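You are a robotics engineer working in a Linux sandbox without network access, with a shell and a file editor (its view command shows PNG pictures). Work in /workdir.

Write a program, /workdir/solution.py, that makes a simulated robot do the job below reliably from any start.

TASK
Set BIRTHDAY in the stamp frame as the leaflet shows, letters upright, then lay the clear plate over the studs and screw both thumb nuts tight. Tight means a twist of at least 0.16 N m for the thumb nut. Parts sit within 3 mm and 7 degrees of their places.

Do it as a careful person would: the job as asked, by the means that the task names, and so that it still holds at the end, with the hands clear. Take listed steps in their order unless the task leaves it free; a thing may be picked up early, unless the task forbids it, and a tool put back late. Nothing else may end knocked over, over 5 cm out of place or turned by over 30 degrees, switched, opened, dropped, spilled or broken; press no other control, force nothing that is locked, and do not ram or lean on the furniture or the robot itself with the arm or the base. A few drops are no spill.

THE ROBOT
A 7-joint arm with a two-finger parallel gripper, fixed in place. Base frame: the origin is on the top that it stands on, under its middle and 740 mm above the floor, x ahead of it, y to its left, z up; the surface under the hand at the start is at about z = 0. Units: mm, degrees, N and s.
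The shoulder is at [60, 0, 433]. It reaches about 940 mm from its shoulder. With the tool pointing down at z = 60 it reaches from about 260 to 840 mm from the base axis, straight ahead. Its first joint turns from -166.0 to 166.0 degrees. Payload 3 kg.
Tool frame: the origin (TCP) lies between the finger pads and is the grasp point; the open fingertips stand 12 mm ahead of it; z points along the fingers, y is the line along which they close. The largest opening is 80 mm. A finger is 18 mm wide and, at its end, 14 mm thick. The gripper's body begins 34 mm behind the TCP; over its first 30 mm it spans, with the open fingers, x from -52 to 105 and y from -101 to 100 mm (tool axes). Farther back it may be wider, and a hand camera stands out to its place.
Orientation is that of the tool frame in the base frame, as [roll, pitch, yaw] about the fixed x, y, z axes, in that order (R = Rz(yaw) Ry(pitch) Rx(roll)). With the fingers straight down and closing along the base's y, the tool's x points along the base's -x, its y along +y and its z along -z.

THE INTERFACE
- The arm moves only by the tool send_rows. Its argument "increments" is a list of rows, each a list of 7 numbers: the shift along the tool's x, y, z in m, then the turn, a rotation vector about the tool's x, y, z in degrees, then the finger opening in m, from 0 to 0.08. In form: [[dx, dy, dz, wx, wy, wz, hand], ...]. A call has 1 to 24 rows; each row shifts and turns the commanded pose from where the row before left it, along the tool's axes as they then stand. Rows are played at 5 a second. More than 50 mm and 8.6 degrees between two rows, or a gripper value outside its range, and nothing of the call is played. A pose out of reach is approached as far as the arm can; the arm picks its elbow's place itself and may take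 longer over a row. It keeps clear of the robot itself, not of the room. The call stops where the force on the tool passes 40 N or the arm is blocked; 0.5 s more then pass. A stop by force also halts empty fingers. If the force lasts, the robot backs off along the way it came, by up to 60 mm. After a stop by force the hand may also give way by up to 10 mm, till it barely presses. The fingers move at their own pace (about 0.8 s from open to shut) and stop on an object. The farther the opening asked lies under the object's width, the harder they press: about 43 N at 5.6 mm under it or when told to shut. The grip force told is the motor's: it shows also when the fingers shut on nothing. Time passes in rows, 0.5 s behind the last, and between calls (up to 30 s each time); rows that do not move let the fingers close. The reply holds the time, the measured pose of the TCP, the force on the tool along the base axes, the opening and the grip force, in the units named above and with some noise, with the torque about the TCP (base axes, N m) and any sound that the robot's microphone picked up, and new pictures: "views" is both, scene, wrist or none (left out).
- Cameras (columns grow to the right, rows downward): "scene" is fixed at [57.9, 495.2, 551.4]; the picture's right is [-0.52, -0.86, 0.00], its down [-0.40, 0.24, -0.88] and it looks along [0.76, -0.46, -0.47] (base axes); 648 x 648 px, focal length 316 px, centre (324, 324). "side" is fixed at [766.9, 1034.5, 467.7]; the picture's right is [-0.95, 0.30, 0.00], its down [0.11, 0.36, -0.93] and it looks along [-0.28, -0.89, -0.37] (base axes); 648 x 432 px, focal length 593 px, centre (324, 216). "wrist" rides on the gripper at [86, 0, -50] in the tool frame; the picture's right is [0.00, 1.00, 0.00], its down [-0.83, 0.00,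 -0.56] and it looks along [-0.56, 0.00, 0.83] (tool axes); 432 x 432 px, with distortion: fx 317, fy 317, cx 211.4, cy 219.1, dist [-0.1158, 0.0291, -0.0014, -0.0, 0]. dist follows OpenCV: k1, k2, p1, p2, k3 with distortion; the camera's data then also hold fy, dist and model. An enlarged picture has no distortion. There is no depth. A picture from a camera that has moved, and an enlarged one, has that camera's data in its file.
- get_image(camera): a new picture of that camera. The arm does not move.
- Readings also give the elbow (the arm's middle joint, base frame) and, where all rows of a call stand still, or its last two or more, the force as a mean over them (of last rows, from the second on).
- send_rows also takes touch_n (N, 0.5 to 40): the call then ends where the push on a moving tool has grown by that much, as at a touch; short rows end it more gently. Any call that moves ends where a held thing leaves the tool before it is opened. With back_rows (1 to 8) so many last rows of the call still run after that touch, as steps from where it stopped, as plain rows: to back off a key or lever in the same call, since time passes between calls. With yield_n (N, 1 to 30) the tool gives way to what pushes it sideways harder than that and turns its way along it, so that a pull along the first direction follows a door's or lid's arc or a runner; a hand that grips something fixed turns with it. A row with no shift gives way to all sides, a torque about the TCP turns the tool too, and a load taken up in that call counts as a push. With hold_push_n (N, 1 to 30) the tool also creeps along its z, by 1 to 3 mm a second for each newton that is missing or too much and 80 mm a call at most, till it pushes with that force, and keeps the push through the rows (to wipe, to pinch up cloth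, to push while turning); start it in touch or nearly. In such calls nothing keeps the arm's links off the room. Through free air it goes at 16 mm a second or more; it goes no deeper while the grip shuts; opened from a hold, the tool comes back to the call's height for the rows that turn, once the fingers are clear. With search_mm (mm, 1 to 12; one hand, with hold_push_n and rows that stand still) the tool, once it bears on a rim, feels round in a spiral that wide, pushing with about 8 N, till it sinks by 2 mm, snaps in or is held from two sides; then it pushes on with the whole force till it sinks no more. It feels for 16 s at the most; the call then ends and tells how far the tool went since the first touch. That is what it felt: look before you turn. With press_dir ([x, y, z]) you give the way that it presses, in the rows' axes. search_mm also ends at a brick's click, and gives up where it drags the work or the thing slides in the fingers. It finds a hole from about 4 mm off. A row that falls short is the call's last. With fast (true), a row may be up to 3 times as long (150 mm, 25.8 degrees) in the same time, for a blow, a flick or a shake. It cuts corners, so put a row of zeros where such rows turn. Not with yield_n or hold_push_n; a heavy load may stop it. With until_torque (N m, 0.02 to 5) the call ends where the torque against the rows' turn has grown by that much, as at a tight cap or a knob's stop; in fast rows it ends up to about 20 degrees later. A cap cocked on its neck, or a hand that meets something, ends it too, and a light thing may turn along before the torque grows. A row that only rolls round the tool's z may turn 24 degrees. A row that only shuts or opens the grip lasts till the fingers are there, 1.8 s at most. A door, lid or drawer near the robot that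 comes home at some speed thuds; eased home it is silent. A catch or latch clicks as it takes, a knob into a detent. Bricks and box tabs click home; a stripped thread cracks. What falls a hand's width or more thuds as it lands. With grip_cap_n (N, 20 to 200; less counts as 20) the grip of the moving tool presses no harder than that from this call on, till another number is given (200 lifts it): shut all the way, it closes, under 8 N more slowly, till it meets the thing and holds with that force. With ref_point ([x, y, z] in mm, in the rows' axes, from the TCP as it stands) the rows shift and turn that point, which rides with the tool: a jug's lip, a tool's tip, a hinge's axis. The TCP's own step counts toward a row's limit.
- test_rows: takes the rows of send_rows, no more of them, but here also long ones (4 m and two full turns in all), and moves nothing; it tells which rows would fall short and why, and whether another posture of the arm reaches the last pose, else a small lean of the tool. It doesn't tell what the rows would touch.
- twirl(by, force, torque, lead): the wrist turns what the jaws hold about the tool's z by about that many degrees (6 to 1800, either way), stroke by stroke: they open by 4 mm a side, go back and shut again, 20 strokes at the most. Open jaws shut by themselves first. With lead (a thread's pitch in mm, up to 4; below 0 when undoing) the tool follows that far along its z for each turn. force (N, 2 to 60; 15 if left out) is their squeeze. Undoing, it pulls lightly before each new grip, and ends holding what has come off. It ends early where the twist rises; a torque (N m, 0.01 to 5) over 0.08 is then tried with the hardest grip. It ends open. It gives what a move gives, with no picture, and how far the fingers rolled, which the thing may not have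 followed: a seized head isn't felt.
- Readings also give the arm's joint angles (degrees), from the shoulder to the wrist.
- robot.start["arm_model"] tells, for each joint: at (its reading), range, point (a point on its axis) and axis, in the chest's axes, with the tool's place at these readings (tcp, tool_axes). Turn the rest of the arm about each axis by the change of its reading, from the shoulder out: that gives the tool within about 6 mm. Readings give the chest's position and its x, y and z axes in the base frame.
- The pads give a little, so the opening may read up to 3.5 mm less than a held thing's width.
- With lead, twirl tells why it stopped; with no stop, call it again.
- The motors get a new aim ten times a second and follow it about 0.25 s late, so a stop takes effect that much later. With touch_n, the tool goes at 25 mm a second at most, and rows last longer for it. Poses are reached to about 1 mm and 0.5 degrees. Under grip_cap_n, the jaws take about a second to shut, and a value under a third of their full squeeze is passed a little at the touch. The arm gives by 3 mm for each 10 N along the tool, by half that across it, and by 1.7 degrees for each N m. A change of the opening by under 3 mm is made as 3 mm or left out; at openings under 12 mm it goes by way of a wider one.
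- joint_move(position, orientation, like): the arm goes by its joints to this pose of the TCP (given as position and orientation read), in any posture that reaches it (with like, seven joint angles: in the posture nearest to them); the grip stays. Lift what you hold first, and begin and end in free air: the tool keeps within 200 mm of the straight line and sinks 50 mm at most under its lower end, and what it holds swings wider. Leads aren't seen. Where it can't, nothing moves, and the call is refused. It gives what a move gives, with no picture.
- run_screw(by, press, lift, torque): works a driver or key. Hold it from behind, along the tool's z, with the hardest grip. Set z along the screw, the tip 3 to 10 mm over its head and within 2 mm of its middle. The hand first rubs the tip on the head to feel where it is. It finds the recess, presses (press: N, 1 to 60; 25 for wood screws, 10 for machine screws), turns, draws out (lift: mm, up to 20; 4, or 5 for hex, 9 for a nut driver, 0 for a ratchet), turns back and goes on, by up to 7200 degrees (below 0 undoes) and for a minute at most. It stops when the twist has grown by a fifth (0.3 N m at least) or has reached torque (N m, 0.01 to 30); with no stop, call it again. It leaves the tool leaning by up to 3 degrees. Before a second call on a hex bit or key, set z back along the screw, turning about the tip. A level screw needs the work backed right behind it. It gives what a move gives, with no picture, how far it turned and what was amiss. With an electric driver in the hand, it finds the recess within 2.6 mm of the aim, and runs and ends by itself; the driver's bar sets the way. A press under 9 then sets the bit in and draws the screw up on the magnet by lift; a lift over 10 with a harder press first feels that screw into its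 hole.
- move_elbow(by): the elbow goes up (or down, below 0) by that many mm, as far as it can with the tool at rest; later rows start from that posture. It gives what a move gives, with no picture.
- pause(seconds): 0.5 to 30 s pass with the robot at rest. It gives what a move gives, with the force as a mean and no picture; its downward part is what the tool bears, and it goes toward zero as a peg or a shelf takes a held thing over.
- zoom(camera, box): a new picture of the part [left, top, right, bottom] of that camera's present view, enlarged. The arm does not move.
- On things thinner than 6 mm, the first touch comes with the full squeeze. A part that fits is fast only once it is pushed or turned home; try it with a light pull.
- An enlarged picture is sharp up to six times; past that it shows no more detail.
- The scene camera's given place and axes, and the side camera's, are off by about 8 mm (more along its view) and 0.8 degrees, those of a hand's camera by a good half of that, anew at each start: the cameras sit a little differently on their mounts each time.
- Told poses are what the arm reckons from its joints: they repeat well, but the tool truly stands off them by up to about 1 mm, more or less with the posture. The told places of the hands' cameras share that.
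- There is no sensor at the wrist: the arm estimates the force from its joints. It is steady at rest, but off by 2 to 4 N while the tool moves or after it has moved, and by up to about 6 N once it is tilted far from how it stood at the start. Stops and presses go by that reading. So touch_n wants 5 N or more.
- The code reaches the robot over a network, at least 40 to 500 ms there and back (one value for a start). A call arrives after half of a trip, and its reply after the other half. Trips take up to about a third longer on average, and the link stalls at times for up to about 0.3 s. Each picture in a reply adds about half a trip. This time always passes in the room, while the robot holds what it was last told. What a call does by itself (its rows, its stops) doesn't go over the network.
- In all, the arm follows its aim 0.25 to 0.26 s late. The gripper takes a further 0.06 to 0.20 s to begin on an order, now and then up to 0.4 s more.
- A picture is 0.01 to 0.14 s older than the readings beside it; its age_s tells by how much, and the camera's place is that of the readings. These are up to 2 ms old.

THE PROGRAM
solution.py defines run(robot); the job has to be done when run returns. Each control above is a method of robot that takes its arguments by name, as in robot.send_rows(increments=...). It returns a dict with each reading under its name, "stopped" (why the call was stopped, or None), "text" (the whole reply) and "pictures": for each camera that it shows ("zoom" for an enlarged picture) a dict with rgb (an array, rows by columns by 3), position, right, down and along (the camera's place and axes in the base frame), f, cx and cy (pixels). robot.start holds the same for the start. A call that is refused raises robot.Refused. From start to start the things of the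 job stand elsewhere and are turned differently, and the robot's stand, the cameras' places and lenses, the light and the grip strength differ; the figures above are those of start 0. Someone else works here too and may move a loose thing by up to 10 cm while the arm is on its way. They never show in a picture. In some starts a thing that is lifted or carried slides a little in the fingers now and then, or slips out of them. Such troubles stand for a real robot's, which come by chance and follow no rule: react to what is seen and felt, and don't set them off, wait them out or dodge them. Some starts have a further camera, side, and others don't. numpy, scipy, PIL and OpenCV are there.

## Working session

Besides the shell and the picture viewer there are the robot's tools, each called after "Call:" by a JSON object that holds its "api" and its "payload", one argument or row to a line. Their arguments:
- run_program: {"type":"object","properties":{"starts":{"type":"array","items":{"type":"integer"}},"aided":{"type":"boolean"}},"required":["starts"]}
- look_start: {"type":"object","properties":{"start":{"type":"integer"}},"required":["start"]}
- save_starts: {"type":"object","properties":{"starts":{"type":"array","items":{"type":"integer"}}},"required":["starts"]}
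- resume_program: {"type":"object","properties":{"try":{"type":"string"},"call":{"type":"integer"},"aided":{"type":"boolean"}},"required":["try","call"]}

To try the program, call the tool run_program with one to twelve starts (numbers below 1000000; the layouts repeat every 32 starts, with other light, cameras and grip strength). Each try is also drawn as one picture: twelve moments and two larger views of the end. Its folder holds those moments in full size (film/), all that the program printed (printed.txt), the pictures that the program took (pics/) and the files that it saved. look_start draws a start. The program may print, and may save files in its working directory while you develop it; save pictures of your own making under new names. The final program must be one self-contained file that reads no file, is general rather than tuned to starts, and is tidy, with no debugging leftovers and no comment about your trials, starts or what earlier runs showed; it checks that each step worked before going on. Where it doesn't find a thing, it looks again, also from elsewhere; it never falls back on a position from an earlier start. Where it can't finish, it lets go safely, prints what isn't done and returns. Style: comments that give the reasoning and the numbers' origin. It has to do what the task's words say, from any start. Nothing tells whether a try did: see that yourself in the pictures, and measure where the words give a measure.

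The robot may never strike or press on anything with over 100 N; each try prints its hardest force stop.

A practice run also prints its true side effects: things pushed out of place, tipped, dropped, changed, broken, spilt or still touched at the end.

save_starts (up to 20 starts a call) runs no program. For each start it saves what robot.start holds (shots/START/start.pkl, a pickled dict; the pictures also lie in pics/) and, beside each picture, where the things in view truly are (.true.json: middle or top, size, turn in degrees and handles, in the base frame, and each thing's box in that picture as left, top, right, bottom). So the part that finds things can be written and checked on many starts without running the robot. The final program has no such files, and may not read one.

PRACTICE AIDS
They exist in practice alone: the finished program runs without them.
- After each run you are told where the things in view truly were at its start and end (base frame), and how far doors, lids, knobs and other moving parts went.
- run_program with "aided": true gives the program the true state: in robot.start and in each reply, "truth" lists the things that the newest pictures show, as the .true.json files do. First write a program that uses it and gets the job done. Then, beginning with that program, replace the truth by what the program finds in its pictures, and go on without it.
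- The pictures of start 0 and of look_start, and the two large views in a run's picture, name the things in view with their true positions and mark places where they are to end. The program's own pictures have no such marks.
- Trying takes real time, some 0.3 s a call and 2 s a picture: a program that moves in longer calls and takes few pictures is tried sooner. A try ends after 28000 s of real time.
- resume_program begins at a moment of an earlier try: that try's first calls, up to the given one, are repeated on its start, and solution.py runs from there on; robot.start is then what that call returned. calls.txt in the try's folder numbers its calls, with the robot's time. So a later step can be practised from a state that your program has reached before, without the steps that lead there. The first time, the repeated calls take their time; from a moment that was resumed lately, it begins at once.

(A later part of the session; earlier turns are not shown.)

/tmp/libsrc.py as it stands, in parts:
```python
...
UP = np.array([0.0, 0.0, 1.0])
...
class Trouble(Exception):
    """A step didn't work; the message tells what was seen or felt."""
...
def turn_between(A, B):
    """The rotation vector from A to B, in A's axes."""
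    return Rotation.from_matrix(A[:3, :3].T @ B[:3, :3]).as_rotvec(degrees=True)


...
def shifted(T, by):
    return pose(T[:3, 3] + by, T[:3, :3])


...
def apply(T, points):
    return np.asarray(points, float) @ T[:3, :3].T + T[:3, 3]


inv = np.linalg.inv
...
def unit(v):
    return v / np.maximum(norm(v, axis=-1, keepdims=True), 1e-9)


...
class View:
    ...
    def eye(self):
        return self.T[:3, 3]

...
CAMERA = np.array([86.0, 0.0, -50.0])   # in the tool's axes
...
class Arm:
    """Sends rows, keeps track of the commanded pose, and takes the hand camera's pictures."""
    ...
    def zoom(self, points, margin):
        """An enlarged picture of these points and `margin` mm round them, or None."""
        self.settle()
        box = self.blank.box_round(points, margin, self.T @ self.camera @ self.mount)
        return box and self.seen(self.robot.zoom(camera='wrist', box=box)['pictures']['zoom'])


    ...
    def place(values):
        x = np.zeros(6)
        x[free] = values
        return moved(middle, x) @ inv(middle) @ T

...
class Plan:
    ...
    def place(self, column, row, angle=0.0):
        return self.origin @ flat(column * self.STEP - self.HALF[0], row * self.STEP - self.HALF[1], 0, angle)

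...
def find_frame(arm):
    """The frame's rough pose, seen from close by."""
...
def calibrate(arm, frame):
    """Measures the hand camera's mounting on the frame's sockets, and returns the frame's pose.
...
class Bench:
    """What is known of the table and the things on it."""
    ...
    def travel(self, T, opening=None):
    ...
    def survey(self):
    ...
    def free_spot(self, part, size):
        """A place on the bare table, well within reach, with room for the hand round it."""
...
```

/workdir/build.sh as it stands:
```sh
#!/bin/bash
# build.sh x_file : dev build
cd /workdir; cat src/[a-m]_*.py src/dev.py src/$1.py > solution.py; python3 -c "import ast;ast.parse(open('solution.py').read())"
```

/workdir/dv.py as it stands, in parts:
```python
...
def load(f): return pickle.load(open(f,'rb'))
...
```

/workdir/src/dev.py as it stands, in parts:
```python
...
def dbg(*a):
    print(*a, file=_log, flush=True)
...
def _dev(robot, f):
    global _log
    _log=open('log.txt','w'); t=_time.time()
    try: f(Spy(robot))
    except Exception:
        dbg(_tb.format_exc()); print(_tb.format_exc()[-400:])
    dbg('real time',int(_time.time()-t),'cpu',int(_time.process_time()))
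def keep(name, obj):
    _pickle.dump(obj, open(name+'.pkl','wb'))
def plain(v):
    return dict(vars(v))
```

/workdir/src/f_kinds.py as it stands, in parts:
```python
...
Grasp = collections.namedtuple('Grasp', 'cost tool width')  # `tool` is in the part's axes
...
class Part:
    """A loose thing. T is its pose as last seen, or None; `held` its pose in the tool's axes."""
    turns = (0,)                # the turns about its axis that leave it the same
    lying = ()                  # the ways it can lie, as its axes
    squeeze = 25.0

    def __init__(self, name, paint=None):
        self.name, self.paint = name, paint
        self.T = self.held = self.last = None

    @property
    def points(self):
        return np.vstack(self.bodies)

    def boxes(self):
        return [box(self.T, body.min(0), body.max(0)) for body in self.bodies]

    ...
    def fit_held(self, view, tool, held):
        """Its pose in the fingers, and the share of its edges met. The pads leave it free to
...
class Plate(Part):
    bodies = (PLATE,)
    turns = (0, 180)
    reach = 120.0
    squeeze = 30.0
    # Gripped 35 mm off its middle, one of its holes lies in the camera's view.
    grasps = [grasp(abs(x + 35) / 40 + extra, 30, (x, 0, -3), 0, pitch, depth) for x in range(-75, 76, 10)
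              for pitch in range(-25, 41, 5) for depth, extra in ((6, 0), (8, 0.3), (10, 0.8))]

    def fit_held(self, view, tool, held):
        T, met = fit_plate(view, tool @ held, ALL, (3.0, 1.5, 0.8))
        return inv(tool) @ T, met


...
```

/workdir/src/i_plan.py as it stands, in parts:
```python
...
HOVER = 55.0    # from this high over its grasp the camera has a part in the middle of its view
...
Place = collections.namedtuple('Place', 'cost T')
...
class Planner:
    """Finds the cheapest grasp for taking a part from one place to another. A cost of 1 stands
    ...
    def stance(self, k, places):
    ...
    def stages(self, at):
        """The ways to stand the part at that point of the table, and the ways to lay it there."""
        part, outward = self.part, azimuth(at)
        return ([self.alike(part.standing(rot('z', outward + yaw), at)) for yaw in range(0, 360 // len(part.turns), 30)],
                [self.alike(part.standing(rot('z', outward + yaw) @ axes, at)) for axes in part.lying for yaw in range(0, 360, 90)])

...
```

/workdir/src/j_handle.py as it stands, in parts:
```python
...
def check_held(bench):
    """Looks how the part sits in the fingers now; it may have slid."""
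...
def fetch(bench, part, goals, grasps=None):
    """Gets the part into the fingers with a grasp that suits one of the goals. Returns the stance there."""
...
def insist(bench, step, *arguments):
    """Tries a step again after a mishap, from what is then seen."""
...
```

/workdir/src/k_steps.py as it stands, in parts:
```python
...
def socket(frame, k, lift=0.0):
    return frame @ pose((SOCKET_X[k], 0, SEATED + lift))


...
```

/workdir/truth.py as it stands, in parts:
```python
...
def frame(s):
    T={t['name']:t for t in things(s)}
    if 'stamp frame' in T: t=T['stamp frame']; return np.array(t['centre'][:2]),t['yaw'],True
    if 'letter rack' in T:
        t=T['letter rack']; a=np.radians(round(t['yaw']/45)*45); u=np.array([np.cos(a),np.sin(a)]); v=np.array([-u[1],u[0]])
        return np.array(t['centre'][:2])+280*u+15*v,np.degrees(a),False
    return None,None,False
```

```bash
cd /workdir && cat src/h_bench.py src/i_plan.py
```

```text
# ---------------------------------------------------------------- keeping track of the parts
WORD = 'BIRTHDAY'
# Six wide views cover the work area round the frame; these are their middles in its axes.
OVERLOOK = ((80, -140), (-140, -140), (-360, -140), (-360, 100), (-140, 100), (80, 100))


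class Bench:
    """What is known of the table and the things on it."""

    def __init__(self, arm, frame):
        self.arm, self.room = arm, Room()
        self.home = frame       # the frame's pose at the start, the numbers at -y
        self.frame = Frame('frame')
        self.filled = set()     # the sockets that hold their pegs
        self.pegs = [Peg(letter) for letter in WORD]
        self.nuts = [Nut('first nut', 'nut'), Nut('second nut', 'nut')]
        self.plate = Plate('plate')
        self.parts = self.pegs + self.nuts + [self.plate]
        self.leads = []         # (paint, point) of patches that may be parts
        self.load = None        # the part in the fingers

    def put(self, part, T):
        """Notes where a part is; None where that isn't known."""
        part.T = T
        if T is not None:
            part.last = apply(T, part.points.mean(0))
        self.room.put(part.name, [] if T is None else part.boxes())

    def travel(self, T, opening=None):
        arm = self.arm
        load = self.load and apply(self.load.held, self.load.points)
        gap = arm.gap if self.load else max(arm.gap, opening or 0)
        if not arm.follow(self.room.route(arm.aim, T, gap, load) + [T], opening):
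            raise Trouble('the arm was stopped: ' + arm.stop)
        if norm(arm.T[:3, 3] - T[:3, 3]) > 4 or norm(turn_between(arm.T, T)) > 3:
            arm.note(arm.robot.move_elbow(by=80))
            dbg('   fell short', arm.T[:3, 3] - T[:3, 3], turn_between(arm.T, T))

    def overlook(self, roll=0.0, shift=0.0):
        """Wide pictures of the whole work area, from above the leaflet's height."""
        arm, views = self.arm, []
        arm.straight(reachable(at_height(arm.aim, max(arm.aim[2, 3], 330))), 40)
        for x, y in OVERLOOK:
            point = apply(self.home, (x + shift, y - abs(shift), -FRAME_TOP))
            T = reachable(looking_at(point, hand(azimuth(point) - roll, 15), 400, 28), 25)
            # The wall stands some 380 mm behind the frame.
            T = reachable(shifted(T, -self.home[:3, 1] * max(apply(inv(self.home), T[:3, 3])[1] - 200, 0)))
            if arm.swing(T):
                views.append(arm.picture())
        if len(views) < 3:
            raise Trouble('the arm was stopped on its look round')
        return views

    def survey(self):
        views = self.overlook()
        # The table in front of the frame is mostly bare, so its colour tells the camera's cast.
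        patches = [view.flatten(self.home @ pose((-80, -140, -FRAME_TOP)), (200, 70), 4) for view in views]
        table = np.vstack([image[shown] for image, shown in patches]) + 1.0
        table = table[table.max(1) < 250]
        self.arm.gain[:] = TABLE_COLOUR / np.median(table / table[:, 1:2], 0)
        self.furnish(Plan(views, self.home))
        self.note_leads(views)
        # Parts that stand upright are known by their marks, so these are settled first.
        for fallen, part in itertools.product((False, True), self.parts):
            self.follow_leads(part, 0, fallen)

    def furnish(self, plan):
        """Fills the room with what stands round the frame."""
        room, floor = self.room, at_height(self.home, 0)
        room.put('holder', [block(floor, 236, 68, 13), block(floor, 223, 57, HOLDER_RIM),
                            block(floor, 279, 24, 8), block(floor, 267, 10, 11)])
        self.put(self.frame, self.home)
        rack, board, leaflet = plan.wooden(RACK_SIZE), plan.wooden(BOARD_SIZE), plan.leaflet()
        if rack is not None:
            # The two spare pegs stand in it.
            room.put('rack', [block(rack, *RACK_SIZE)])
            room.put('spares', [block(rack @ pose((*at, 0)), 22, 28, 39) for at in ((0, 33), (-40, -33))])
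        if board is not None:
            # The plate comes on two rails.
            room.put('board', [block(board, *BOARD_SIZE)] + [block(board @ pose((x, 0, 0)), 16, 60, 18) for x in (-115, 5)])
            self.plate.last = apply(board, (-55, 0, 21))
        if leaflet is None:
            raise Trouble('the leaflet is not to be seen, so the hand cannot keep clear of it')
        # Another kit's leaflet leans beside it, and the wall is right behind their tops.
        lean = leaflet @ pose(turn=rot('x', -np.degrees(np.arctan2(LEAFLET_DEPTH, LEAFLET_HEIGHT))))
        length = np.hypot(LEAFLET_DEPTH, LEAFLET_HEIGHT)
        room.put('leaflets', [box(lean, (-LEAFLET_WIDTH / 2 - 10, -3, 0), (LEAFLET_WIDTH / 2 + 10, 200, length)),
                              box(lean, (LEAFLET_WIDTH / 2 + 40, -20, 0), (900, 200, length))])
        room.put('wall', [box(leaflet, (-2000, LEAFLET_DEPTH, 0), (2000, 900, 2000))], edges=False)
        # Whatever isn't bare table beyond the frame's right end belongs to the other kit.
        bare, seen = plan.bare()
        rows, columns = np.nonzero(cv2.morphologyEx((seen & ~bare).astype(np.uint8), cv2.MORPH_OPEN, np.ones((17, 17))))
        points = plan.points(columns, rows)
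        local = apply(inv(floor), points)
        other = (local[:, 0] > 185) & (local[:, 1] > -120) & (room.distance(points, set(room.things) - {'stand'}) > 70)
        if other.any():
            room.put('other kit', [box(floor, (*local[other, :2].min(0) - 5, 0), (700, 300, 62))])
        rows, columns = np.nonzero(cv2.erode(cv2.medianBlur(bare.astype(np.uint8), 21), np.ones((31, 31)), borderValue=0)[::8, ::8])
        self.bare = plan.points(8 * columns, 8 * rows)

    def foreign(self, point):
        """Whether a patch of paint there belongs to a leaflet, the other kit or a spare peg."""
        names = set(self.room.things)
        return (self.room.distance(point, names - {'leaflets', 'wall', 'stand'})[0] < 0
                or 'other kit' in names and self.room.distance(point, names - {'other kit'})[0] < 0
                or 'spares' in names and self.room.distance(point, names - {'spares'})[0] < 2)

    def note_leads(self, views):
        """Gathers the patches of paint in wide pictures; those that more of them show come first."""
        groups = []
        for view, paint in itertools.product(views, PAINT):
            for point, _ in paint_spots(view, paint):
                if self.foreign(point) or radius(point) > 950:
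                    continue
                same = [points for kind, points in groups if kind == paint and norm(points[0] - point) < 25]
                same[0].append(point) if same else groups.append((paint, [point]))
        self.leads = [(paint, np.median(points, 0)) for paint, points in sorted(groups, key=lambda g: -len(g[1]))]
        dbg('leads', [(k, len(p), apply(inv(self.home), p[0])[:2].astype(int).tolist()) for k, p in groups])

    def taken(self, point, slack):
        """Whether a known peg or nut is at that point."""
        return any(part.T is not None and norm((part.last - point)[:2]) < slack for part in self.pegs + self.nuts)

    def viewpoint(self, point, distance, attempt):
        """A clear pose over the point; each attempt looks from another side."""
        rolls = np.roll((0, -90, 90, -170), -attempt)
        for roll in rolls:
            T = vantage(point, roll, distance, 27, 135)
            if self.room.clearance(T, self.arm.gap) > 20:
                return T
        return vantage(point, 0, 400, 27)

    def recognise(self, part, point, fallen=True):
        """The part's pose from an enlarged picture round the point, or None."""
        view = self.arm.zoom(point, part.reach)
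        if view is None:
            return None
        floors = self.room.floors(point, 16)
        if part is self.plate:
            # It lies on its rails, or else on whatever is under it.
            for top in [24.0] + [floor + 6 for floor in floors]:
                T = find_plate(view, pose(view.on_level(view.project(point), top)), 45)
                T = on_floor(view, T, top, 4.5)
                if T is not None:
                    return T
            return None
        for floor in floors:
            T = part.upright(view, point, floor)
            if T is not None:
                return T
        # Brass and yellow paint are alike, so the better fit decides what lies there.
        rival = {'R': self.nuts[0], 'nut': self.pegs[2]}.get(part.paint)
        if not fallen or part.spot(view, point) is None \
                or rival and any(rival.upright(view, point, floor) is not None for floor in floors):
            return None
        fits = [(kind, *kind.fallen(view, mask, floor)) for kind in (part, rival) if kind
                for mask in [kind.spot(view, point)] if mask is not None for floor in floors]
        kind, T, score = max(fits, key=lambda fit: fit[2])
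        dbg('   fallen', part.name, [(k.name, float(round(s, 2)), round(tilt_of(T))) for k, T, s in fits])
        keep('fallen%d' % self.arm.robot.n, (part.name, plain(view), point, floors, T))
        return T if kind is part and score > 0 else None

    def scan(self, point, attempt, fallen, distance=240):
        """Looks down on the point and notes the missing parts round it."""
        self.travel(self.viewpoint(point, distance, attempt))
        view = self.arm.picture()
        for part in self.pegs + self.nuts:
            spots = [p for p, _ in paint_spots(view, part.paint)] if part.T is None and part is not self.load else []
            # Glare can bleach a part's top, so the point itself is tried, too.
            spots += [p for paint, p in self.leads if part.T is None and paint == part.paint and norm(p - point) < 5
                      and all(norm(p - q) > 20 for q in spots)]
            for spot in sorted(spots, key=lambda p: norm(p - point)):
                if norm(spot - point) > 0.6 * distance or self.foreign(spot) or self.taken(spot, 16) \
                        or not view.shows(view.project(spot), 25):
                    continue
                T = self.recognise(part, spot, fallen)
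                if T is not None and not self.taken(apply(T, part.points.mean(0)), 12):
                    self.put(part, T)
                    dbg('found', part.name, T[:3, 3], round(yaw_of(T)), round(tilt_of(T)))
                    break

    def follow_leads(self, part, attempt, fallen=True):
        """Looks where the part was last and where its paint showed."""
        if part.T is not None:
            return
        if part is self.plate:
            return self.look_for_plate(attempt)
        if part.last is not None:
            self.scan(part.last, attempt, fallen, 300)
        for paint, point in self.leads:
            if part.T is None and paint == part.paint and not self.taken(point, 20):
                self.scan(point, attempt, fallen)

    def look_for_plate(self, attempt):
        plate = self.plate
        points = [] if plate.last is None else [plate.last]
        if attempt:
            points += [apply(self.home, (x, y, -20)) for x, y in OVERLOOK]
        for point in points:
            self.travel(self.viewpoint(point, 300, attempt))
            view = self.arm.picture()
            for T in (find_plate(view, pose((*point[:2], top)), 130) for top in (24, 6)):
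                T = None if T is None else self.recognise(plate, T[:3, 3])
                if T is not None:
                    dbg('found plate', T[:3, 3], yaw_of(T))
                    return self.put(plate, T)

    def find(self, part):
        for attempt in range(4):
            if attempt and part.T is None and part is not self.plate:
                self.note_leads(self.overlook((0, 0, -70, 60)[attempt], (0, 0, 70, -70)[attempt]))
            self.follow_leads(part, attempt)
        if part.T is None:
            raise Trouble('the %s is not to be seen' % part.name)

    def free_spot(self, part, size):
        """A place on the bare table, well within reach, with room for the hand round it."""
        but = ('table', part.name)
        room = np.minimum(self.room.distance(self.bare + 10 * UP, but), size + 90)
        cost = -3 * room + np.array([2 * max(abs(radius(p) - 520) - 60, 0) + 0.2 * norm(p - part.last) for p in self.bare])
        if not len(cost) or room[cost.argmin()] < size + 25:
            raise Trouble('there is no free place on the table')
        return self.bare[cost.argmin()]


# ---------------------------------------------------------------- choosing grasps
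HOVER = 55.0    # from this high over its grasp the camera has a part in the middle of its view

# A place is a part's pose with a cost. A stance is the hand's pose and opening for one place.
Place = collections.namedtuple('Place', 'cost T')
Stance = collections.namedtuple('Stance', 'cost place tool opening')
Move = collections.namedtuple('Move', 'cost grasp start end')


class Planner:
    """Finds the cheapest grasp for taking a part from one place to another. A cost of 1 stands
    for a lean of 40 degrees, or for 3 mm of clearance where 5 are wanted."""

    def __init__(self, room, part, grasps=None):
        self.room, self.part, self.but = room, part, (part.name,)
        self.grasps = grasps or part.grasps
        self.known = {}

    def strain(self, tool):
        """The cost of a pose for the arm, or None where it can't be had."""
        # Leaning by more than 53 degrees, the hand's body would be on the table.
        if tool[2, 2] > -0.6:
            return None
        spare = min(reserve(tool), reserve(shifted(tool, HOVER * UP)))
        roll = lean_and_roll(tool)[1]
        margin = min(roll - ROLL_RANGE[0], ROLL_RANGE[1] - roll)
        if spare < 0 or margin < 0:
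            return None
        return tilt_of(tool) / 40 + max(15 - spare, 0) / 20 + max(20 - margin, 0) / 40

    def crowding(self, tool, width):
        """The cost of what stands round the hand and the opening that goes with it, or None."""
        best = None
        for play, cost in ((6, 0.0), (3, 0.6)):
            opening = width + 2 * play
            # The fingertips may come close to what is under them, but want room at their sides.
            clear = self.room.clearance(shifted(tool, 3 * UP), opening, self.but)
            if clear < 0.5 or min(self.room.clearance(tool, gap, self.but) for gap in (opening, width)) < 0.7:
                continue
            cost += max(5 - clear, 0) / 2
            if best is None or cost < best[0]:
                best = cost, opening
            if cost < 0.6:
                break
        return best

    def options(self, places):
        """For each grasp, its stances at these places by the arm's cost alone, cheapest first."""
        key = id(places)
            table = {}
            for (k, grip), place in itertools.product(enumerate(self.grasps), places):
                tool = place.T @ grip.tool
                strain = self.strain(tool)
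                if strain is not None:
                    table.setdefault(k, []).append((place.cost + strain, place, tool))
            self.known[key] = places, {k: sorted(rows, key=lambda r: r[0]) for k, rows in table.items()}, {}
        return self.known[key][1:]

    def stance(self, k, places):
        table, stances = self.options(places)
        if k not in stances:
            best = None
            for cost, place, tool in table.get(k, ()):
                if best and cost >= best.cost:
                    break
                crowding = self.crowding(tool, self.grasps[k].width)
                if crowding and (best is None or cost + crowding[0] < best.cost):
                    best = Stance(cost + crowding[0], place, tool, crowding[1])
            stances[k] = best
        return stances[k]

    def cheapest(self, sources, targets):
        starts, ends = self.options(sources)[0], self.options(targets)[0]
        grasps, best = self.grasps, None
        for least, k in sorted((grasps[k].cost + starts[k][0][0] + ends[k][0][0], k) for k in starts if k in ends):
            if best and least >= best.cost:
                break
            start = self.stance(k, sources)
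            end = start and self.stance(k, targets)
            if end and (best is None or grasps[k].cost + start.cost + end.cost < best.cost):
                best = Move(grasps[k].cost + start.cost + end.cost, grasps[k], start, end)
        return best

    def alike(self, T, cost=0.0):
        return [Place(cost, T @ flat(0, 0, 0, turn)) for turn in self.part.turns]

    def stages(self, at):
        """The ways to stand the part at that point of the table, and the ways to lay it there."""
        part, outward = self.part, azimuth(at)
        return ([self.alike(part.standing(rot('z', outward + yaw), at)) for yaw in range(0, 360 // len(part.turns), 30)],
                [self.alike(part.standing(rot('z', outward + yaw) @ axes, at)) for axes in part.lying for yaw in range(0, 360, 90)])

    def plan(self, goals, spot):
        """The next move, and whether it ends at a goal. If no one grasp suits both ends, the part
        is first stood on the table at `spot()`, or, failing that, laid there."""
        part = self.part
        here = self.alike(part.T)
        direct = self.cheapest(here, goals)
        if direct and direct.cost < 4.5:
            return direct, True
        upright, lying = self.stages(spot())
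        best = self.by_way_of(here, upright, goals)
        # A second grasp takes time and is one more chance for a slip.
        if direct and (best is None or direct.cost < best[0] + 1):
            return direct, True
        if best is None:
            best = self.by_way_of(here, lying, sum(upright[::2], []))
        if best is None:
            raise Trouble('the %s cannot be gripped where it is' % part.name)
        return best[1], False

    def by_way_of(self, here, stages, goals):
        ways = []
        for stage in stages:
            first = self.cheapest(here, stage)
            second = first and self.cheapest(stage, goals)
            if second:
                ways.append((first.cost + second.cost, first))
        return min(ways, key=lambda way: way[0], default=None)
```

```bash
cd /workdir && cat src/j_handle.py src/k_steps.py src/x_p1.py; cat truth.py; cat tab.txt | head -50
```

```text
# ---------------------------------------------------------------- picking up and putting down
def pick(bench, part, move):
    """Grips the part and lifts it a little."""
    arm, start, width = bench.arm, move.start, move.grasp.width
    bench.travel(shifted(start.tool, HOVER * UP), start.opening)
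    # Someone may have moved it while the arm was on its way.
    bench.put(part, bench.recognise(part, part.last))
    if part.T is None:
        raise Trouble('the %s is not where it was' % part.name)
    T = min((part.T @ flat(0, 0, 0, turn) for turn in part.turns), key=lambda T: norm(turn_between(T, start.place.T)))
    dbg('   seen off', T[:3, 3] - start.place.T[:3, 3], turn_between(start.place.T, T))
    if norm(T[:3, 3] - start.place.T[:3, 3]) > 5 or norm(turn_between(T, start.place.T)) > 8:
        raise Trouble('the %s has moved' % part.name)
    tool = T @ move.grasp.tool
    # From 22 mm up the fingertips still clear the part.
    if not arm.trim(shifted(tool, 22 * UP), 0.4):
        raise Trouble('the hand met something over the ' + part.name)
    depth = arm.T[2, 3] - tool[2, 3]
    short = depth - arm.feel_down(depth, 8, (depth - 2, depth))
    if short > 3:
        bench.put(part, None)
        raise Trouble('the fingers met something %.0f mm short of the %s' % (short, part.name))
    arm.grip(0, grip_cap_n=part.squeeze)
    bench.put(part, None)
    # The pads give, so that the opening reads up to 3.5 mm less than the width.
    if not width - 3.6 < arm.gap < width + 2:
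        arm.grip(start.opening)
        raise Trouble('the fingers closed to %.1f mm on the %s' % (arm.gap, part.name))
    # Closing, the pads centre the part and square it; the rest stays as it was seen.
    nominal = inv(move.grasp.tool)
    off = inv(arm.T) @ T @ move.grasp.tool
    part.held = pose(off[:3, 3] * (1, 0, 1), rot('y', turn_between(np.eye(4), off)[1])) @ nominal
    part.width, bench.load = width, part
    dbg('   gripped', part.name, 'off', off[:3, 3], turn_between(np.eye(4), off), 'gap', arm.gap)
    if not arm.rise(15):
        raise Trouble('the %s did not come up: %s' % (part.name, arm.stop))


def check_held(bench):
    """Looks how the part sits in the fingers now; it may have slid."""
    arm, part = bench.arm, bench.load
    if arm.gap < part.width - 4.5:
        raise Trouble('the %s has left the fingers' % part.name)
    view = arm.zoom(apply(arm.T @ part.held, part.points), 9)
    held, met = part.fit_held(view, arm.T, part.held)
    dbg('   held', part.name, 'off', held[:3, 3] - part.held[:3, 3], turn_between(np.eye(4), held @ inv(part.held)), 'met %.2f' % met)
    keep('held%d' % arm.robot.n, (part.name, plain(view), arm.T, part.held, held, arm.gap))


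def let_go(bench, opening):
    arm, part = bench.arm, bench.load
    part.last = apply(arm.T @ part.held, part.points.mean(0))
    arm.grip(opening)
    bench.load = None


def put_down(bench, end):
    """Stands the held part on the table."""
    arm, part = bench.arm, bench.load
    bench.travel(shifted(end.place.T @ inv(part.held), 45 * UP))
    check_held(bench)
    tool = end.place.T @ inv(part.held)
    if not arm.straight(shifted(tool, 8 * UP), 12, 1):
        raise Trouble('the %s met something on its way down' % part.name)
    arm.feel_down(arm.T[2, 3] - tool[2, 3] + 0.7, 6, (0, 10))
    let_go(bench, end.opening)
    bench.put(part, end.place.T)
    arm.rise(30)


def fetch(bench, part, goals, grasps=None):
    """Gets the part into the fingers with a grasp that suits one of the goals. Returns the stance there."""
    for _ in range(4):
        bench.find(part)
        move, final = Planner(bench.room, part, grasps).plan(goals, lambda: bench.free_spot(part, part.reach))
        dbg('MOVE', part.name, 'final' if final else 'stage', 'cost %.1f' % move.cost, 'width', move.grasp.width,
            'tool in part', move.grasp.tool[:3, 3], 'lean %d %d' % (tilt_of(move.start.tool), tilt_of(move.end.tool)),
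            'start %.1f end %.1f place %.1f' % (move.start.cost, move.end.cost, move.end.place.cost), 'cpu %d' % _time.process_time())
        pick(bench, part, move)
        if final:
            return move.end
        put_down(bench, move.end)
    raise Trouble('the %s did not stay as it was put down' % part.name)


def recover(bench):
    """Frees the hand after a mishap: what it still holds goes to a free place on the table."""
    arm, part = bench.arm, bench.load
    if part and arm.gap < part.width - 4.5:
        part.last = np.array([*arm.T[:2, 3], 15.0])
        bench.load = part = None
    arm.rise(max(100 - arm.T[2, 3], 10))
    if part:
        planner = Planner(bench.room, part, [Grasp(0, inv(part.held), part.width)])
        upright, lying = planner.stages(bench.free_spot(part, part.reach))
        end = planner.stance(0, sum(upright, [])) or planner.stance(0, sum(lying, []))
        if end is None:
            raise Trouble('the %s cannot be put down as it is held' % part.name)
        put_down(bench, end)


def insist(bench, step, *arguments):
    """Tries a step again after a mishap, from what is then seen."""
    for attempt in range(8):
        try:
            if attempt:
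                recover(bench)
            return step(bench, *arguments)
        except Trouble as trouble:
            dbg('TROUBLE', trouble)
            last = trouble
    raise last


# ---------------------------------------------------------------- the pegs
SEATED = 12.5   # a seated peg's top over the frame's
# Places to try round the aim, nearest first, along and across the camera's way. The camera judges
# across it better.
FEELS = ((0, 0), (0.8, 0), (-0.8, 0), (0, 0.7), (0, -0.7), (1.5, 0), (-1.5, 0), (0.9, 0.8), (-0.9, -0.8),
         (0.9, -0.8), (-0.9, 0.8))


def socket(frame, k, lift=0.0):
    return frame @ pose((SOCKET_X[k], 0, SEATED + lift))


def measure_frame(bench, x):
    """The frame's pose as seen from here, round the point x along it. It has 0.5 mm of play in
    its holder, and the arm's own error changes with its posture."""
    arm, T = bench.arm, bench.frame.T
    view = arm.zoom(apply(T, [(x - 35, 0, 0), (x + 35, 0, 0)]), 26)
    if bench.load:
        view.hidden |= view.outline(apply(arm.T @ bench.load.held, bench.load.points * 1.08))
    keep('frame%d' % arm.robot.n, (plain(view), T, set(bench.filled)))
    level, met2 = refit_frame(view, T, bench.filled, LEVEL)
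    fitted, met = refit_frame(view, T, bench.filled, UPRIGHT)
    dbg('   frame at', x, apply(inv(T) @ fitted, (x, 0, 0)) - (x, 0, 0), '%.2f met %.2f' % (yaw_of(inv(T) @ fitted), met),
        'level', apply(inv(T) @ level, (x, 0, 0)) - (x, 0, 0), '%.2f' % met2)
    return level if met2 > 0.4 else T


def feel_in(bench, tool, above, enough, deep, scale=1.0):
    """Lowers the held part into a hole. `tool` is the hand's pose at the first possible touch; the
    part is in once it is `enough` mm lower, and may go `deep` mm lower. Returns how far it went."""
    arm = bench.arm
    along = unit(tool[:3, 0] * (1, 1, 0))
    for a, b in FEELS:
        aim = shifted(tool, above * UP + scale * (a * along + b * np.cross(UP, along)))
        if not arm.trim(aim):
            raise Trouble('the %s met something on its way: %s' % (bench.load.name, arm.stop))
        before = arm.T[:3, 3] - aim[:3, 3]
        arm.feel_down(arm.T[2, 3] - tool[2, 3] + deep, 7, (0, above + 3))
        depth = tool[2, 3] - arm.T[2, 3]
        dbg('   feel', (a, b), 'before', before, 'after', (arm.T[:3, 3] - aim[:3, 3])[:2], 'depth %.1f' % depth, arm.reply['wrist_force'])
        if arm.gap < bench.load.width - 4.5:
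            raise Trouble('the %s has left the fingers' % bench.load.name)
        if depth > enough:
            return depth
        arm.rise(above + depth)
    raise Trouble('the %s does not go in' % bench.load.name)


def peg_height(bench, k):
    """How far the peg stands above its seat, seen from here; None if it isn't upright in its socket."""
    seat = socket(bench.frame.T, k)
    view = bench.arm.zoom(seat[:3, 3] + 4 * UP, 24)
    T = view and read_letter(view, WORD[k], seat[:3, 3], 14)
    if T is None or abs(wrap(yaw_of(T) - yaw_of(seat))) > 12:
        return None
    # Where the ray to its letter passes the socket's axis.
    ray = T[:3, 3] - view.eye
    nearest = view.eye + ray * ((seat[:3, 3] - view.eye)[:2] @ ray[:2]) / (ray[:2] @ ray[:2])
    dbg('   peg', WORD[k], 'in socket', apply(inv(seat), nearest), 'free', apply(inv(seat), T[:3, 3]), 'yaw %.1f' % wrap(yaw_of(T) - yaw_of(seat)))
    return nearest[2] - seat[2, 3] if norm((nearest - seat[:3, 3])[:2]) < 3 else None


def set_peg(bench, k):
    arm, peg = bench.arm, bench.pegs[k]
    # Where the fingers would meet a neighbour, the peg is let go higher and drops the last bit.
    end = fetch(bench, peg, [Place(lift / 8, socket(bench.frame.T, k, lift)) for lift in (0, 5, 11)])
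    bench.travel(shifted(socket(bench.frame.T, k, 45) @ inv(peg.held), 0))
    check_held(bench)
    frame = measure_frame(bench, SOCKET_X[k])
    # The tip is 33 mm under the top; the stem's shoulder comes 1.5 mm after it.
    entry = 33 - SEATED
    lift = apply(inv(socket(bench.frame.T, k)), end.place.T[:3, 3])[2]
    feel_in(bench, socket(frame, k, entry) @ inv(peg.held), 2.5, 6, entry - lift)
    let_go(bench, end.opening)
    arm.rise(50)
    height = peg_height(bench, k)
    if height is None or height > 2.5:
        raise Trouble('the %s is not seated' % peg.name)
    bench.put(peg, socket(bench.frame.T, k))
    bench.filled.add(k)

def job(robot):
    arm=Arm(robot)
    b=Bench(arm,calibrate(arm,find_frame(arm)))
    b.survey()
    keep('bench',(b.home,{p.name:p.T for p in b.parts},b.room.things,b.bare,arm.mount,arm.gain))
    for k in range(8): insist(b,set_peg,k)
    print('done',robot.n,arm.reply['clock'])
def run(robot): _dev(robot,job)
import json,pickle,glob,numpy as np
def things(s):
    T={}
    for f in glob.glob(f'/workdir/shots/{s%32}/pics/*.true.json'):
        for t in json.load(open(f))['things']:
            T[(t['name'],tuple(t['centre']))]=t
    return list(T.values())
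def frame(s):
    T={t['name']:t for t in things(s)}
    if 'stamp frame' in T: t=T['stamp frame']; return np.array(t['centre'][:2]),t['yaw'],True
    if 'letter rack' in T:
        t=T['letter rack']; a=np.radians(round(t['yaw']/45)*45); u=np.array([np.cos(a),np.sin(a)]); v=np.array([-u[1],u[0]])
        return np.array(t['centre'][:2])+280*u+15*v,np.degrees(a),False
    return None,None,False
== 0 [537.5, -156.8, 251.5] [180.0, 0.0, 180.0] ['scene', 'wrist', 'side'] scene [ 57.9 495.2 551.4] 315.6 wf 317.0
    birthday stamp leaflet [772.0, -41.0, 133.0] r=773 -135.0  [420.0, 193.0, 265.0]
    blue letter peg [530.0, 421.0, 17.0] r=676 -137.0  [16.0, 22.0, 33.0]
    clamp board [568.0, 48.0, 9.0] r=570 -133.0  [360.0, 75.0, 18.0]
    clear clamp plate [606.0, 88.0, 21.0] r=612 -133.0  [200.0, 30.0, 6.0]
    green letter peg [790.0, 189.0, 17.0] r=812 -31.0  [16.0, 22.0, 33.0]
    orange letter peg [495.0, 351.0, 17.0] r=606 -50.0  [16.0, 22.0, 33.0]
    pink letter peg [674.0, 459.0, 17.0] r=815 179.0  [16.0, 22.0, 33.0]
    purple letter peg [727.0, 193.0, 17.0] r=752 21.0  [16.0, 22.0, 33.0]
    red letter peg [853.0, 228.0, 17.0] r=882 -176.0  [16.0, 22.0, 33.0]
    stamp frame [444.0, 83.0, 34.0] r=451 -135.0  [210.0, 44.0, 43.0]
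    teal letter peg [847.0, 283.0, 17.0] r=893 136.0  [16.0, 22.0, 33.0]
    thumb nut [488.0, -91.0, 16.0] r=496 -128.0  [24.0, 24.0, 14.0]
    thumb nut [657.0, 27.0, 7.0] r=657 111.0  [24.0, 24.0, 14.0]
    yellow letter peg [475.0, 306.0, 17.0] r=565 -20.0  [16.0, 22.0, 33.0]
== 1 [547.0, 32.8, 312.8] [180.0, 0.0, -180.0] ['scene', 'wrist', 'side'] scene [225.  494.4 548.9] 298.4 wf 317.0
    birthday stamp leaflet [717.0, -22.0, 133.0] r=717 -136.0  
    blue letter peg [444.0, 435.0, 17.0] r=621 157.0  
    clamp board [553.0, 87.0, 9.0] r=559 -135.0  
    clear clamp plate [592.0, 126.0, 21.0] r=605 -135.0  
    green letter peg [456.0, 515.0, 17.0] r=687 -23.0  
    grey letter peg [580.0, 271.0, 23.0] r=640 -134.0  
    letter rack [556.0, 294.0, 9.0] r=628 -134.0  
    orange letter peg [612.0, 246.0, 17.0] r=659 -64.0  
    pink letter peg [696.0, 289.0, 17.0] r=753 -148.0  
    purple letter peg [593.0, 455.0, 17.0] r=747 -68.0  
    red letter peg [398.0, 333.0, 17.0] r=518 -150.0  
    stamp frame [373.0, 83.0, 34.0] r=382 -135.0  
    teal letter peg [675.0, 315.0, 17.0] r=744 36.0  
    thumb nut [298.0, -64.0, 7.0] r=304 59.0  
    thumb nut [602.0, 49.0, 7.0] r=603 -76.0  
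    yellow letter peg [397.0, 245.0, 17.0] r=466 101.0  
== 2 [448.1, 335.4, 334.2] [-180.0, 0.0, -180.0] ['scene', 'wrist', 'side'] scene [ 55.2 500.9 707.1] 276.9 wf 317.0
    birthday stamp leaflet [481.0, 369.0, 133.0] r=606 -90.0  
    blue letter peg [124.0, 474.0, 10.0] r=489 2.0 80 
    clamp board [319.0, 451.0, 9.0] r=552 -90.0  
    clear clamp plate [319.0, 506.0, 21.0] r=598 -90.0  
    green letter peg [76.0, 686.0, 17.0] r=690 122.0  
    orange letter peg [96.0, 338.0, 17.0] r=351 120.0  
    pink letter peg [5.0, 634.0, 17.0] r=634 36.0  
    purple letter peg [281.0, 701.0, 17.0] r=755 -38.0  
    red letter peg [35.0, 476.0, 17.0] r=477 39.0  
    stamp frame [205.0, 323.0, 34.0] r=382 -90.0  
    teal letter peg [126.0, 404.0, 17.0] r=423 -120.0  
    thumb nut [285.0, 508.0, 16.0] r=582 -79.0  
    thumb nut [310.0, 211.0, 7.0] r=374 -46.0  
    yellow letter peg [257.0, 600.0, 17.0] r=652 178.0  
== 3 [239.9, 496.8, 312.8] [180.0, 0.0, 180.0] ['scene', 'wrist', 'side'] scene [ 399.4 -492.4  709. ] 274.8 wf 317.0
    birthday stamp leaflet [250.0, 587.0, 133.0] r=638 45.0  
    blue letter peg [631.0, 281.0, 17.0] r=690 94.0  
```

View /workdir/start0/pics/000_scene.png

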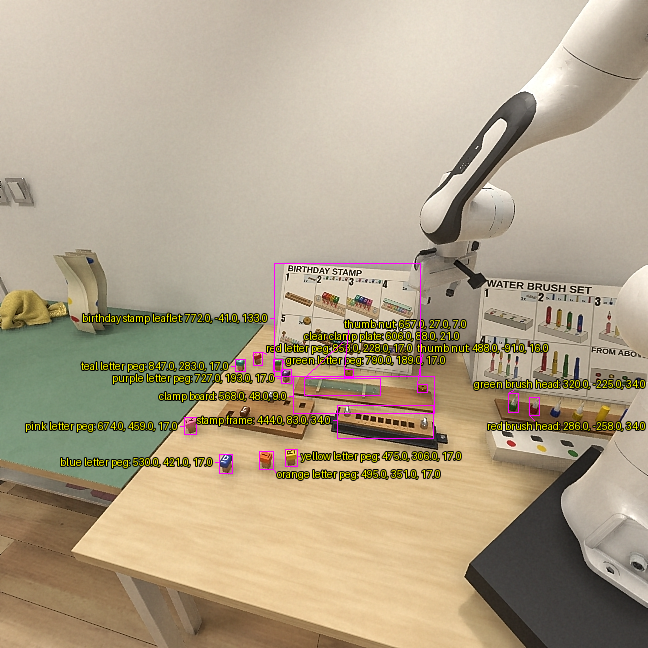

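```bash
cd /workdir && ls runs | tail -30; ls runs/015_start0; ls runs/015_start0/film; tail -30 runs/015_start0/log.txt | cut -c1-250
```

```text
009_start0
010_start12
010_start18
011_start0
011_start12
011_start18
012_start0
013_start11
013_start13
013_start19
013_start2
013_start21
013_start23
013_start25
013_start26
013_start28
013_start6
013_start7
013_start9
014_start11
014_start19
014_start20
014_start21
014_start5
015_start0
015_start19
015_start20
015_start22
015_start3
015_start5
bench.pkl
calls.txt
film
film.png
frame111.pkl
frame130.pkl
frame165.pkl
frame185.pkl
frame206.pkl
frame226.pkl
frame71.pkl
frame91.pkl
held110.pkl
held129.pkl
held149.pkl
held164.pkl
held184.pkl
held205.pkl
held225.pkl
held70.pkl
held90.pkl
log.txt
pics
printed.txt
solution.py
00_0s.png
01_20s.png
02_44s.png
03_63s.png
04_88s.png
05_107s.png
06_136s.png
07_161s.png
08_207s.png
09_243s.png
10_301s.png
11_339s.png
   . 214 zoom
   peg A in socket [-0.   -0.02  1.9 ] free [-1.46 -0.01  0.17] yaw 0.1
MOVE peg Y final cost 0.4 width 22 tool in part [ 2.5 -0.   2. ] lean 0 0 start 0.3 end 0.0 place 0.0 cpu 25
   . 215 send_ 17  t315.1 p[672.3, 458.4, 92.2] o[179.6, -0.3, 178.8] F[2.7, 0.9, -0.6] Mz0.09 g34.2/0.0 q[39, 68, -4, 59, 5, 52, 35]  
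   . 216 zoom
   seen off [0.49 0.09 0.  ] [0.   0.   0.07]
   . 217 send_ 5  t317.0 p[672.9, 458.0, 59.1] o[179.6, -0.3, 178.8] F[1.8, 1.1, -0.7] Mz-0.05 g34.2/0.0 q[38, 73, -3, 55, 5, 51, 35]  
   . 218 send_ 2  t318.1 p[672.6, 459.6, 57.5] o[179.9, 0.1, 178.8] F[0.9, -1.1, 0.6] Mz-0.05 g34.2/0.0 q[39, 74, -4, 54, 5, 51, 36]  
   . 219 send_ 2  t319.1 p[672.2, 458.5, 57.4] o[179.9, 0.1, 178.8] F[1.8, 0.7, -0.7] Mz-0.02 g34.2/0.1 q[39, 73, -4, 55, 5, 50, 36]  
   . 220 send_ 2  t320.1 p[672.5, 458.9, 56.8] o[-179.7, -0.1, 178.3] F[2.3, 0.1, -1.3] Mz-0.02 g34.2/0.1 q[39, 74, -4, 54, 5, 51, 36]  
   . 221 send_ 7 {'touch_n': 8} t322.1 p[672.5, 458.5, 34.5] o[-179.7, -0.2, 178.3] F[0.2, 1.2, -1.3] Mz0.08 g34.2/0.1 q[39, 78, -4, 50, 5, 52, 36]  
   . 222 send_ 1 {'grip_cap_n': 25.0} t323.6 p[672.6, 458.6, 34.7] o[-179.7, -0.1, 178.3] F[0.2, 1.2, -1.2] Mz0.08 g21.3/21.9 q[39, 78, -4, 50, 5, 52, 36]  
   gripped peg Y off [ 0.13  0.3  -0.3 ] [-0.3 -0.1 -0.4] gap 21.3
   . 223 send_ 1  t324.6 p[672.4, 458.0, 49.6] o[-179.7, -0.2, 178.3] F[1.6, 1.0, -1.1] Mz0.06 g21.3/21.5 q[39, 75, -4, 53, 4, 51, 36]  
   . 224 send_ 18  t328.8 p[400.1, 38.3, 88.7] o[179.6, 0.0, -135.1] F[-0.1, 0.1, -0.5] Mz0.02 g21.3/21.8 q[5, 24, -1, 160, -11, -4, -30]  
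   . 225 zoom
   held peg Y off [ 1.3  -0.04 -0.26] [ 0.   -4.05  0.  ] met 0.84
   . 226 zoom
   frame at 59.5 [-0.51  0.01 -0.13] 0.12 met 1.00 level [-0.4   0.01  0.  ] 1.00
   . 227 send_ 4  t330.5 p[400.6, 39.2, 66.7] o[179.6, 0.0, -135.1] F[1.8, 0.3, 0.8] Mz0.04 g21.3/21.9 q[6, 29, -2, 158, -10, -7, -30]  
   . 228 send_ 2  t331.6 p[400.5, 39.1, 65.8] o[-179.9, 0.1, -134.6] F[1.5, 1.9, -0.3] Mz0.01 g21.3/21.5 q[7, 30, -3, 158, -10, -8, -30]  
   . 229 send_ 2  t332.6 p[400.4, 40.5, 65.7] o[-179.9, 0.1, -135.1] F[0.2, 1.3, 1.3] Mz-0.01 g21.3/21.5 q[7, 30, -3, 158, -10, -8, -29]  
   . 230 send_ 2  t333.6 p[400.8, 39.1, 65.7] o[179.7, -0.5, -135.1] F[0.9, 0.9, -1.4] Mz-0.02 g21.3/21.9 q[7, 30, -3, 157, -10, -7, -29]  
   . 231 send_ 10 {'touch_n': 7} t336.6 p[400.8, 39.1, 43.0] o[179.7, -0.5, -135.1] F[1.6, 1.1, -0.3] Mz0.07 g21.3/21.5 q[8, 35, -3, 155, -10, -10, -29] stopped in row 10: the force on the tool changed by as much as was asked; the commanded pose now 
   feel (0, 0) before [ 0.18 -0.77  0.03] after [ 0.18 -0.77] depth 20.2 [1.6, 1.1, -0.3]
   . 232 send_ 1  t337.6 p[400.8, 39.1, 42.9] o[179.7, -0.5, -135.1] F[1.6, 1.1, -0.3] Mz0.06 g34.2/0.1 q[8, 35, -3, 155, -10, -10, -29]  
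   . 233 send_ 4  t339.0 p[400.8, 39.8, 92.9] o[179.8, -0.4, -135.1] F[0.5, 1.2, -1.2] Mz0.16 g34.2/0.1 q[6, 23, -2, 160, -11, -3, -29]  
   . 234 zoom
   peg Y in socket [-0.    0.14  0.31] free [-0.08  0.14  0.22] yaw 0.2
real time 339 cpu 26
```

```bash
cd /workdir && cat >> src/dev.py <<'EOF'
def _register():
    import sys,types
    m=types.ModuleType(Bench.__module__); m.__dict__.update(globals()); sys.modules[Bench.__module__]=m
def checkpoint(b,tag=''):
    _register()
    class P(_pickle.Pickler):
        def persistent_id(s,o): return 'robot' if isinstance(o,Spy) else None
    P(open('ck%d.pkl'%b.arm.robot.n,'wb')).dump(b); dbg('CHECKPOINT',b.arm.robot.n,tag)
def restore(robot,f):
    class U(_pickle.Unpickler):
        def persistent_load(s,p): return robot
        def find_class(s,m,n): return globals()[n] if n in globals() and m.split('.')[0] not in('numpy','scipy','collections') else super().find_class(m,n)
    b=U(open('/workdir/runs/'+f,'rb')).load(); robot.n=int(f.split('ck')[-1][:-4]); return b
EOF
python3 - <<'EOF'
import re
p='/workdir/src/j_handle.py'; s=open(p).read()
a=s.index('def check_held'); b=s.index('def let_go')
s=s[:a]+'''def has_slid(bench):
    """Looks how the part sits in the fingers now, and notes it."""
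    arm, part = bench.arm, bench.load
    if arm.gap < part.width - 4.5:
        raise Trouble('the %s has left the fingers' % part.name)
    view = arm.zoom(apply(arm.T @ part.held, part.points), 9)
    held, met = part.fit_held(view, arm.T, part.held)
    middle = apply(part.held, part.bodies[0].mean(0))
    shift, ray = apply(held, part.bodies[0].mean(0)) - middle, unit(middle - CAMERA)
    pivot = turn_between(np.eye(4), held @ inv(part.held))[1]
    # The picture is good to 0.3 mm across its ray and 1.5 mm along it, and to a degree or two.
    slid = met > 0.6 and (abs(np.cross(ray, shift)[1]) > 1.1 or abs(shift @ ray) > 4 or abs(pivot) > part.steady)
    dbg('   held', part.name, 'across %.2f y %.2f ray %.2f pivot %.1f met %.2f' % (np.cross(ray, shift)[1], shift[1], shift @ ray, pivot, met), 'SLID' if slid else '')
    keep('held%d' % arm.robot.n, (part.name, plain(view), arm.T, part.held, held, arm.gap))
    if slid:
        part.held = held
    elif met > 0.75:
        part.held = shifted(part.held, (0, shift[1], 0))
    return slid


def stance_as_held(bench, places):
    part = bench.load
    return Planner(bench.room, part, [Grasp(0, inv(part.held), part.width)]).stance(0, places)


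def carry(bench, end, places, height):
    """Brings the held part over its place. If it slides on the way, the stance is chosen anew."""
    for _ in range(4):
        bench.travel(shifted(end.place.T @ inv(bench.load.held), height * UP))
        if not has_slid(bench):
            return end
        end = stance_as_held(bench, places)
        if end is None:
            break
    raise Trouble('the %s has slid too far in the fingers' % bench.load.name)


'''+s[b:]
s=s.replace('''    bench.travel(shifted(end.place.T @ inv(part.held), 45 * UP))
    check_held(bench)
''','''    bench.travel(shifted(end.place.T @ inv(part.held), 45 * UP))
    has_slid(bench)
''')
s=s.replace("shifted(start.tool, HOVER * UP)","shifted(start.tool, part.hover * UP)")
s=s.replace('''        planner = Planner(bench.room, part, [Grasp(0, inv(part.held), part.width)])
        upright, lying = planner.stages(bench.free_spot(part, part.reach))
        end = planner.stance(0, sum(upright, [])) or planner.stance(0, sum(lying, []))
''','''        upright, lying = Planner(bench.room, part).stages(bench.free_spot(part, part.reach))
        end = stance_as_held(bench, sum(upright, [])) or stance_as_held(bench, sum(lying, []))
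''')
open(p,'w').write(s)
p='/workdir/src/i_plan.py'; s=open(p).read()
s=s.replace('''HOVER = 55.0    # from this high over its grasp the camera has a part in the middle of its view

''','').replace('HOVER * UP','self.part.hover * UP')
open(p,'w').write(s)
p='/workdir/src/f_kinds.py'; s=open(p).read()
s=s.replace('''    squeeze = 25.0

    def __init__''','''    squeeze = 25.0
    hover = 55.0                # from this high over its grasp the camera has all of it in view
    steady = 4.0                # a pivot in the fingers under this many degrees is not told from none

    def __init__''')
s=s.replace('''    squeeze = 30.0
''','''    squeeze = 30.0
    hover = 130.0
    steady = 1.5
''')
open(p,'w').write(s)
p='/workdir/src/k_steps.py'; s=open(p).read()
s=s.replace('''    end = fetch(bench, peg, [Place(lift / 8, socket(bench.frame.T, k, lift)) for lift in (0, 5, 11)])
    bench.travel(shifted(socket(bench.frame.T, k, 45) @ inv(peg.held), 0))
    check_held(bench)
''','''    goals = [Place(lift / 8, socket(bench.frame.T, k, lift)) for lift in (0, 5, 11)]
    end = carry(bench, fetch(bench, peg, goals), goals, 40)
''')
open(p,'w').write(s)
EOF
cat > src/x_p1.py <<'EOF'

def job(robot):
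    arm=Arm(robot)
    b=Bench(arm,calibrate(arm,find_frame(arm)))
    b.survey()
    checkpoint(b,'survey')
    for k in range(8): insist(b,set_peg,k); checkpoint(b,k)
    print('done',robot.n,arm.reply['clock'])
def run(robot): _dev(robot,job)
EOF
./build.sh x_p1 && echo ok
```

```text
ok
```

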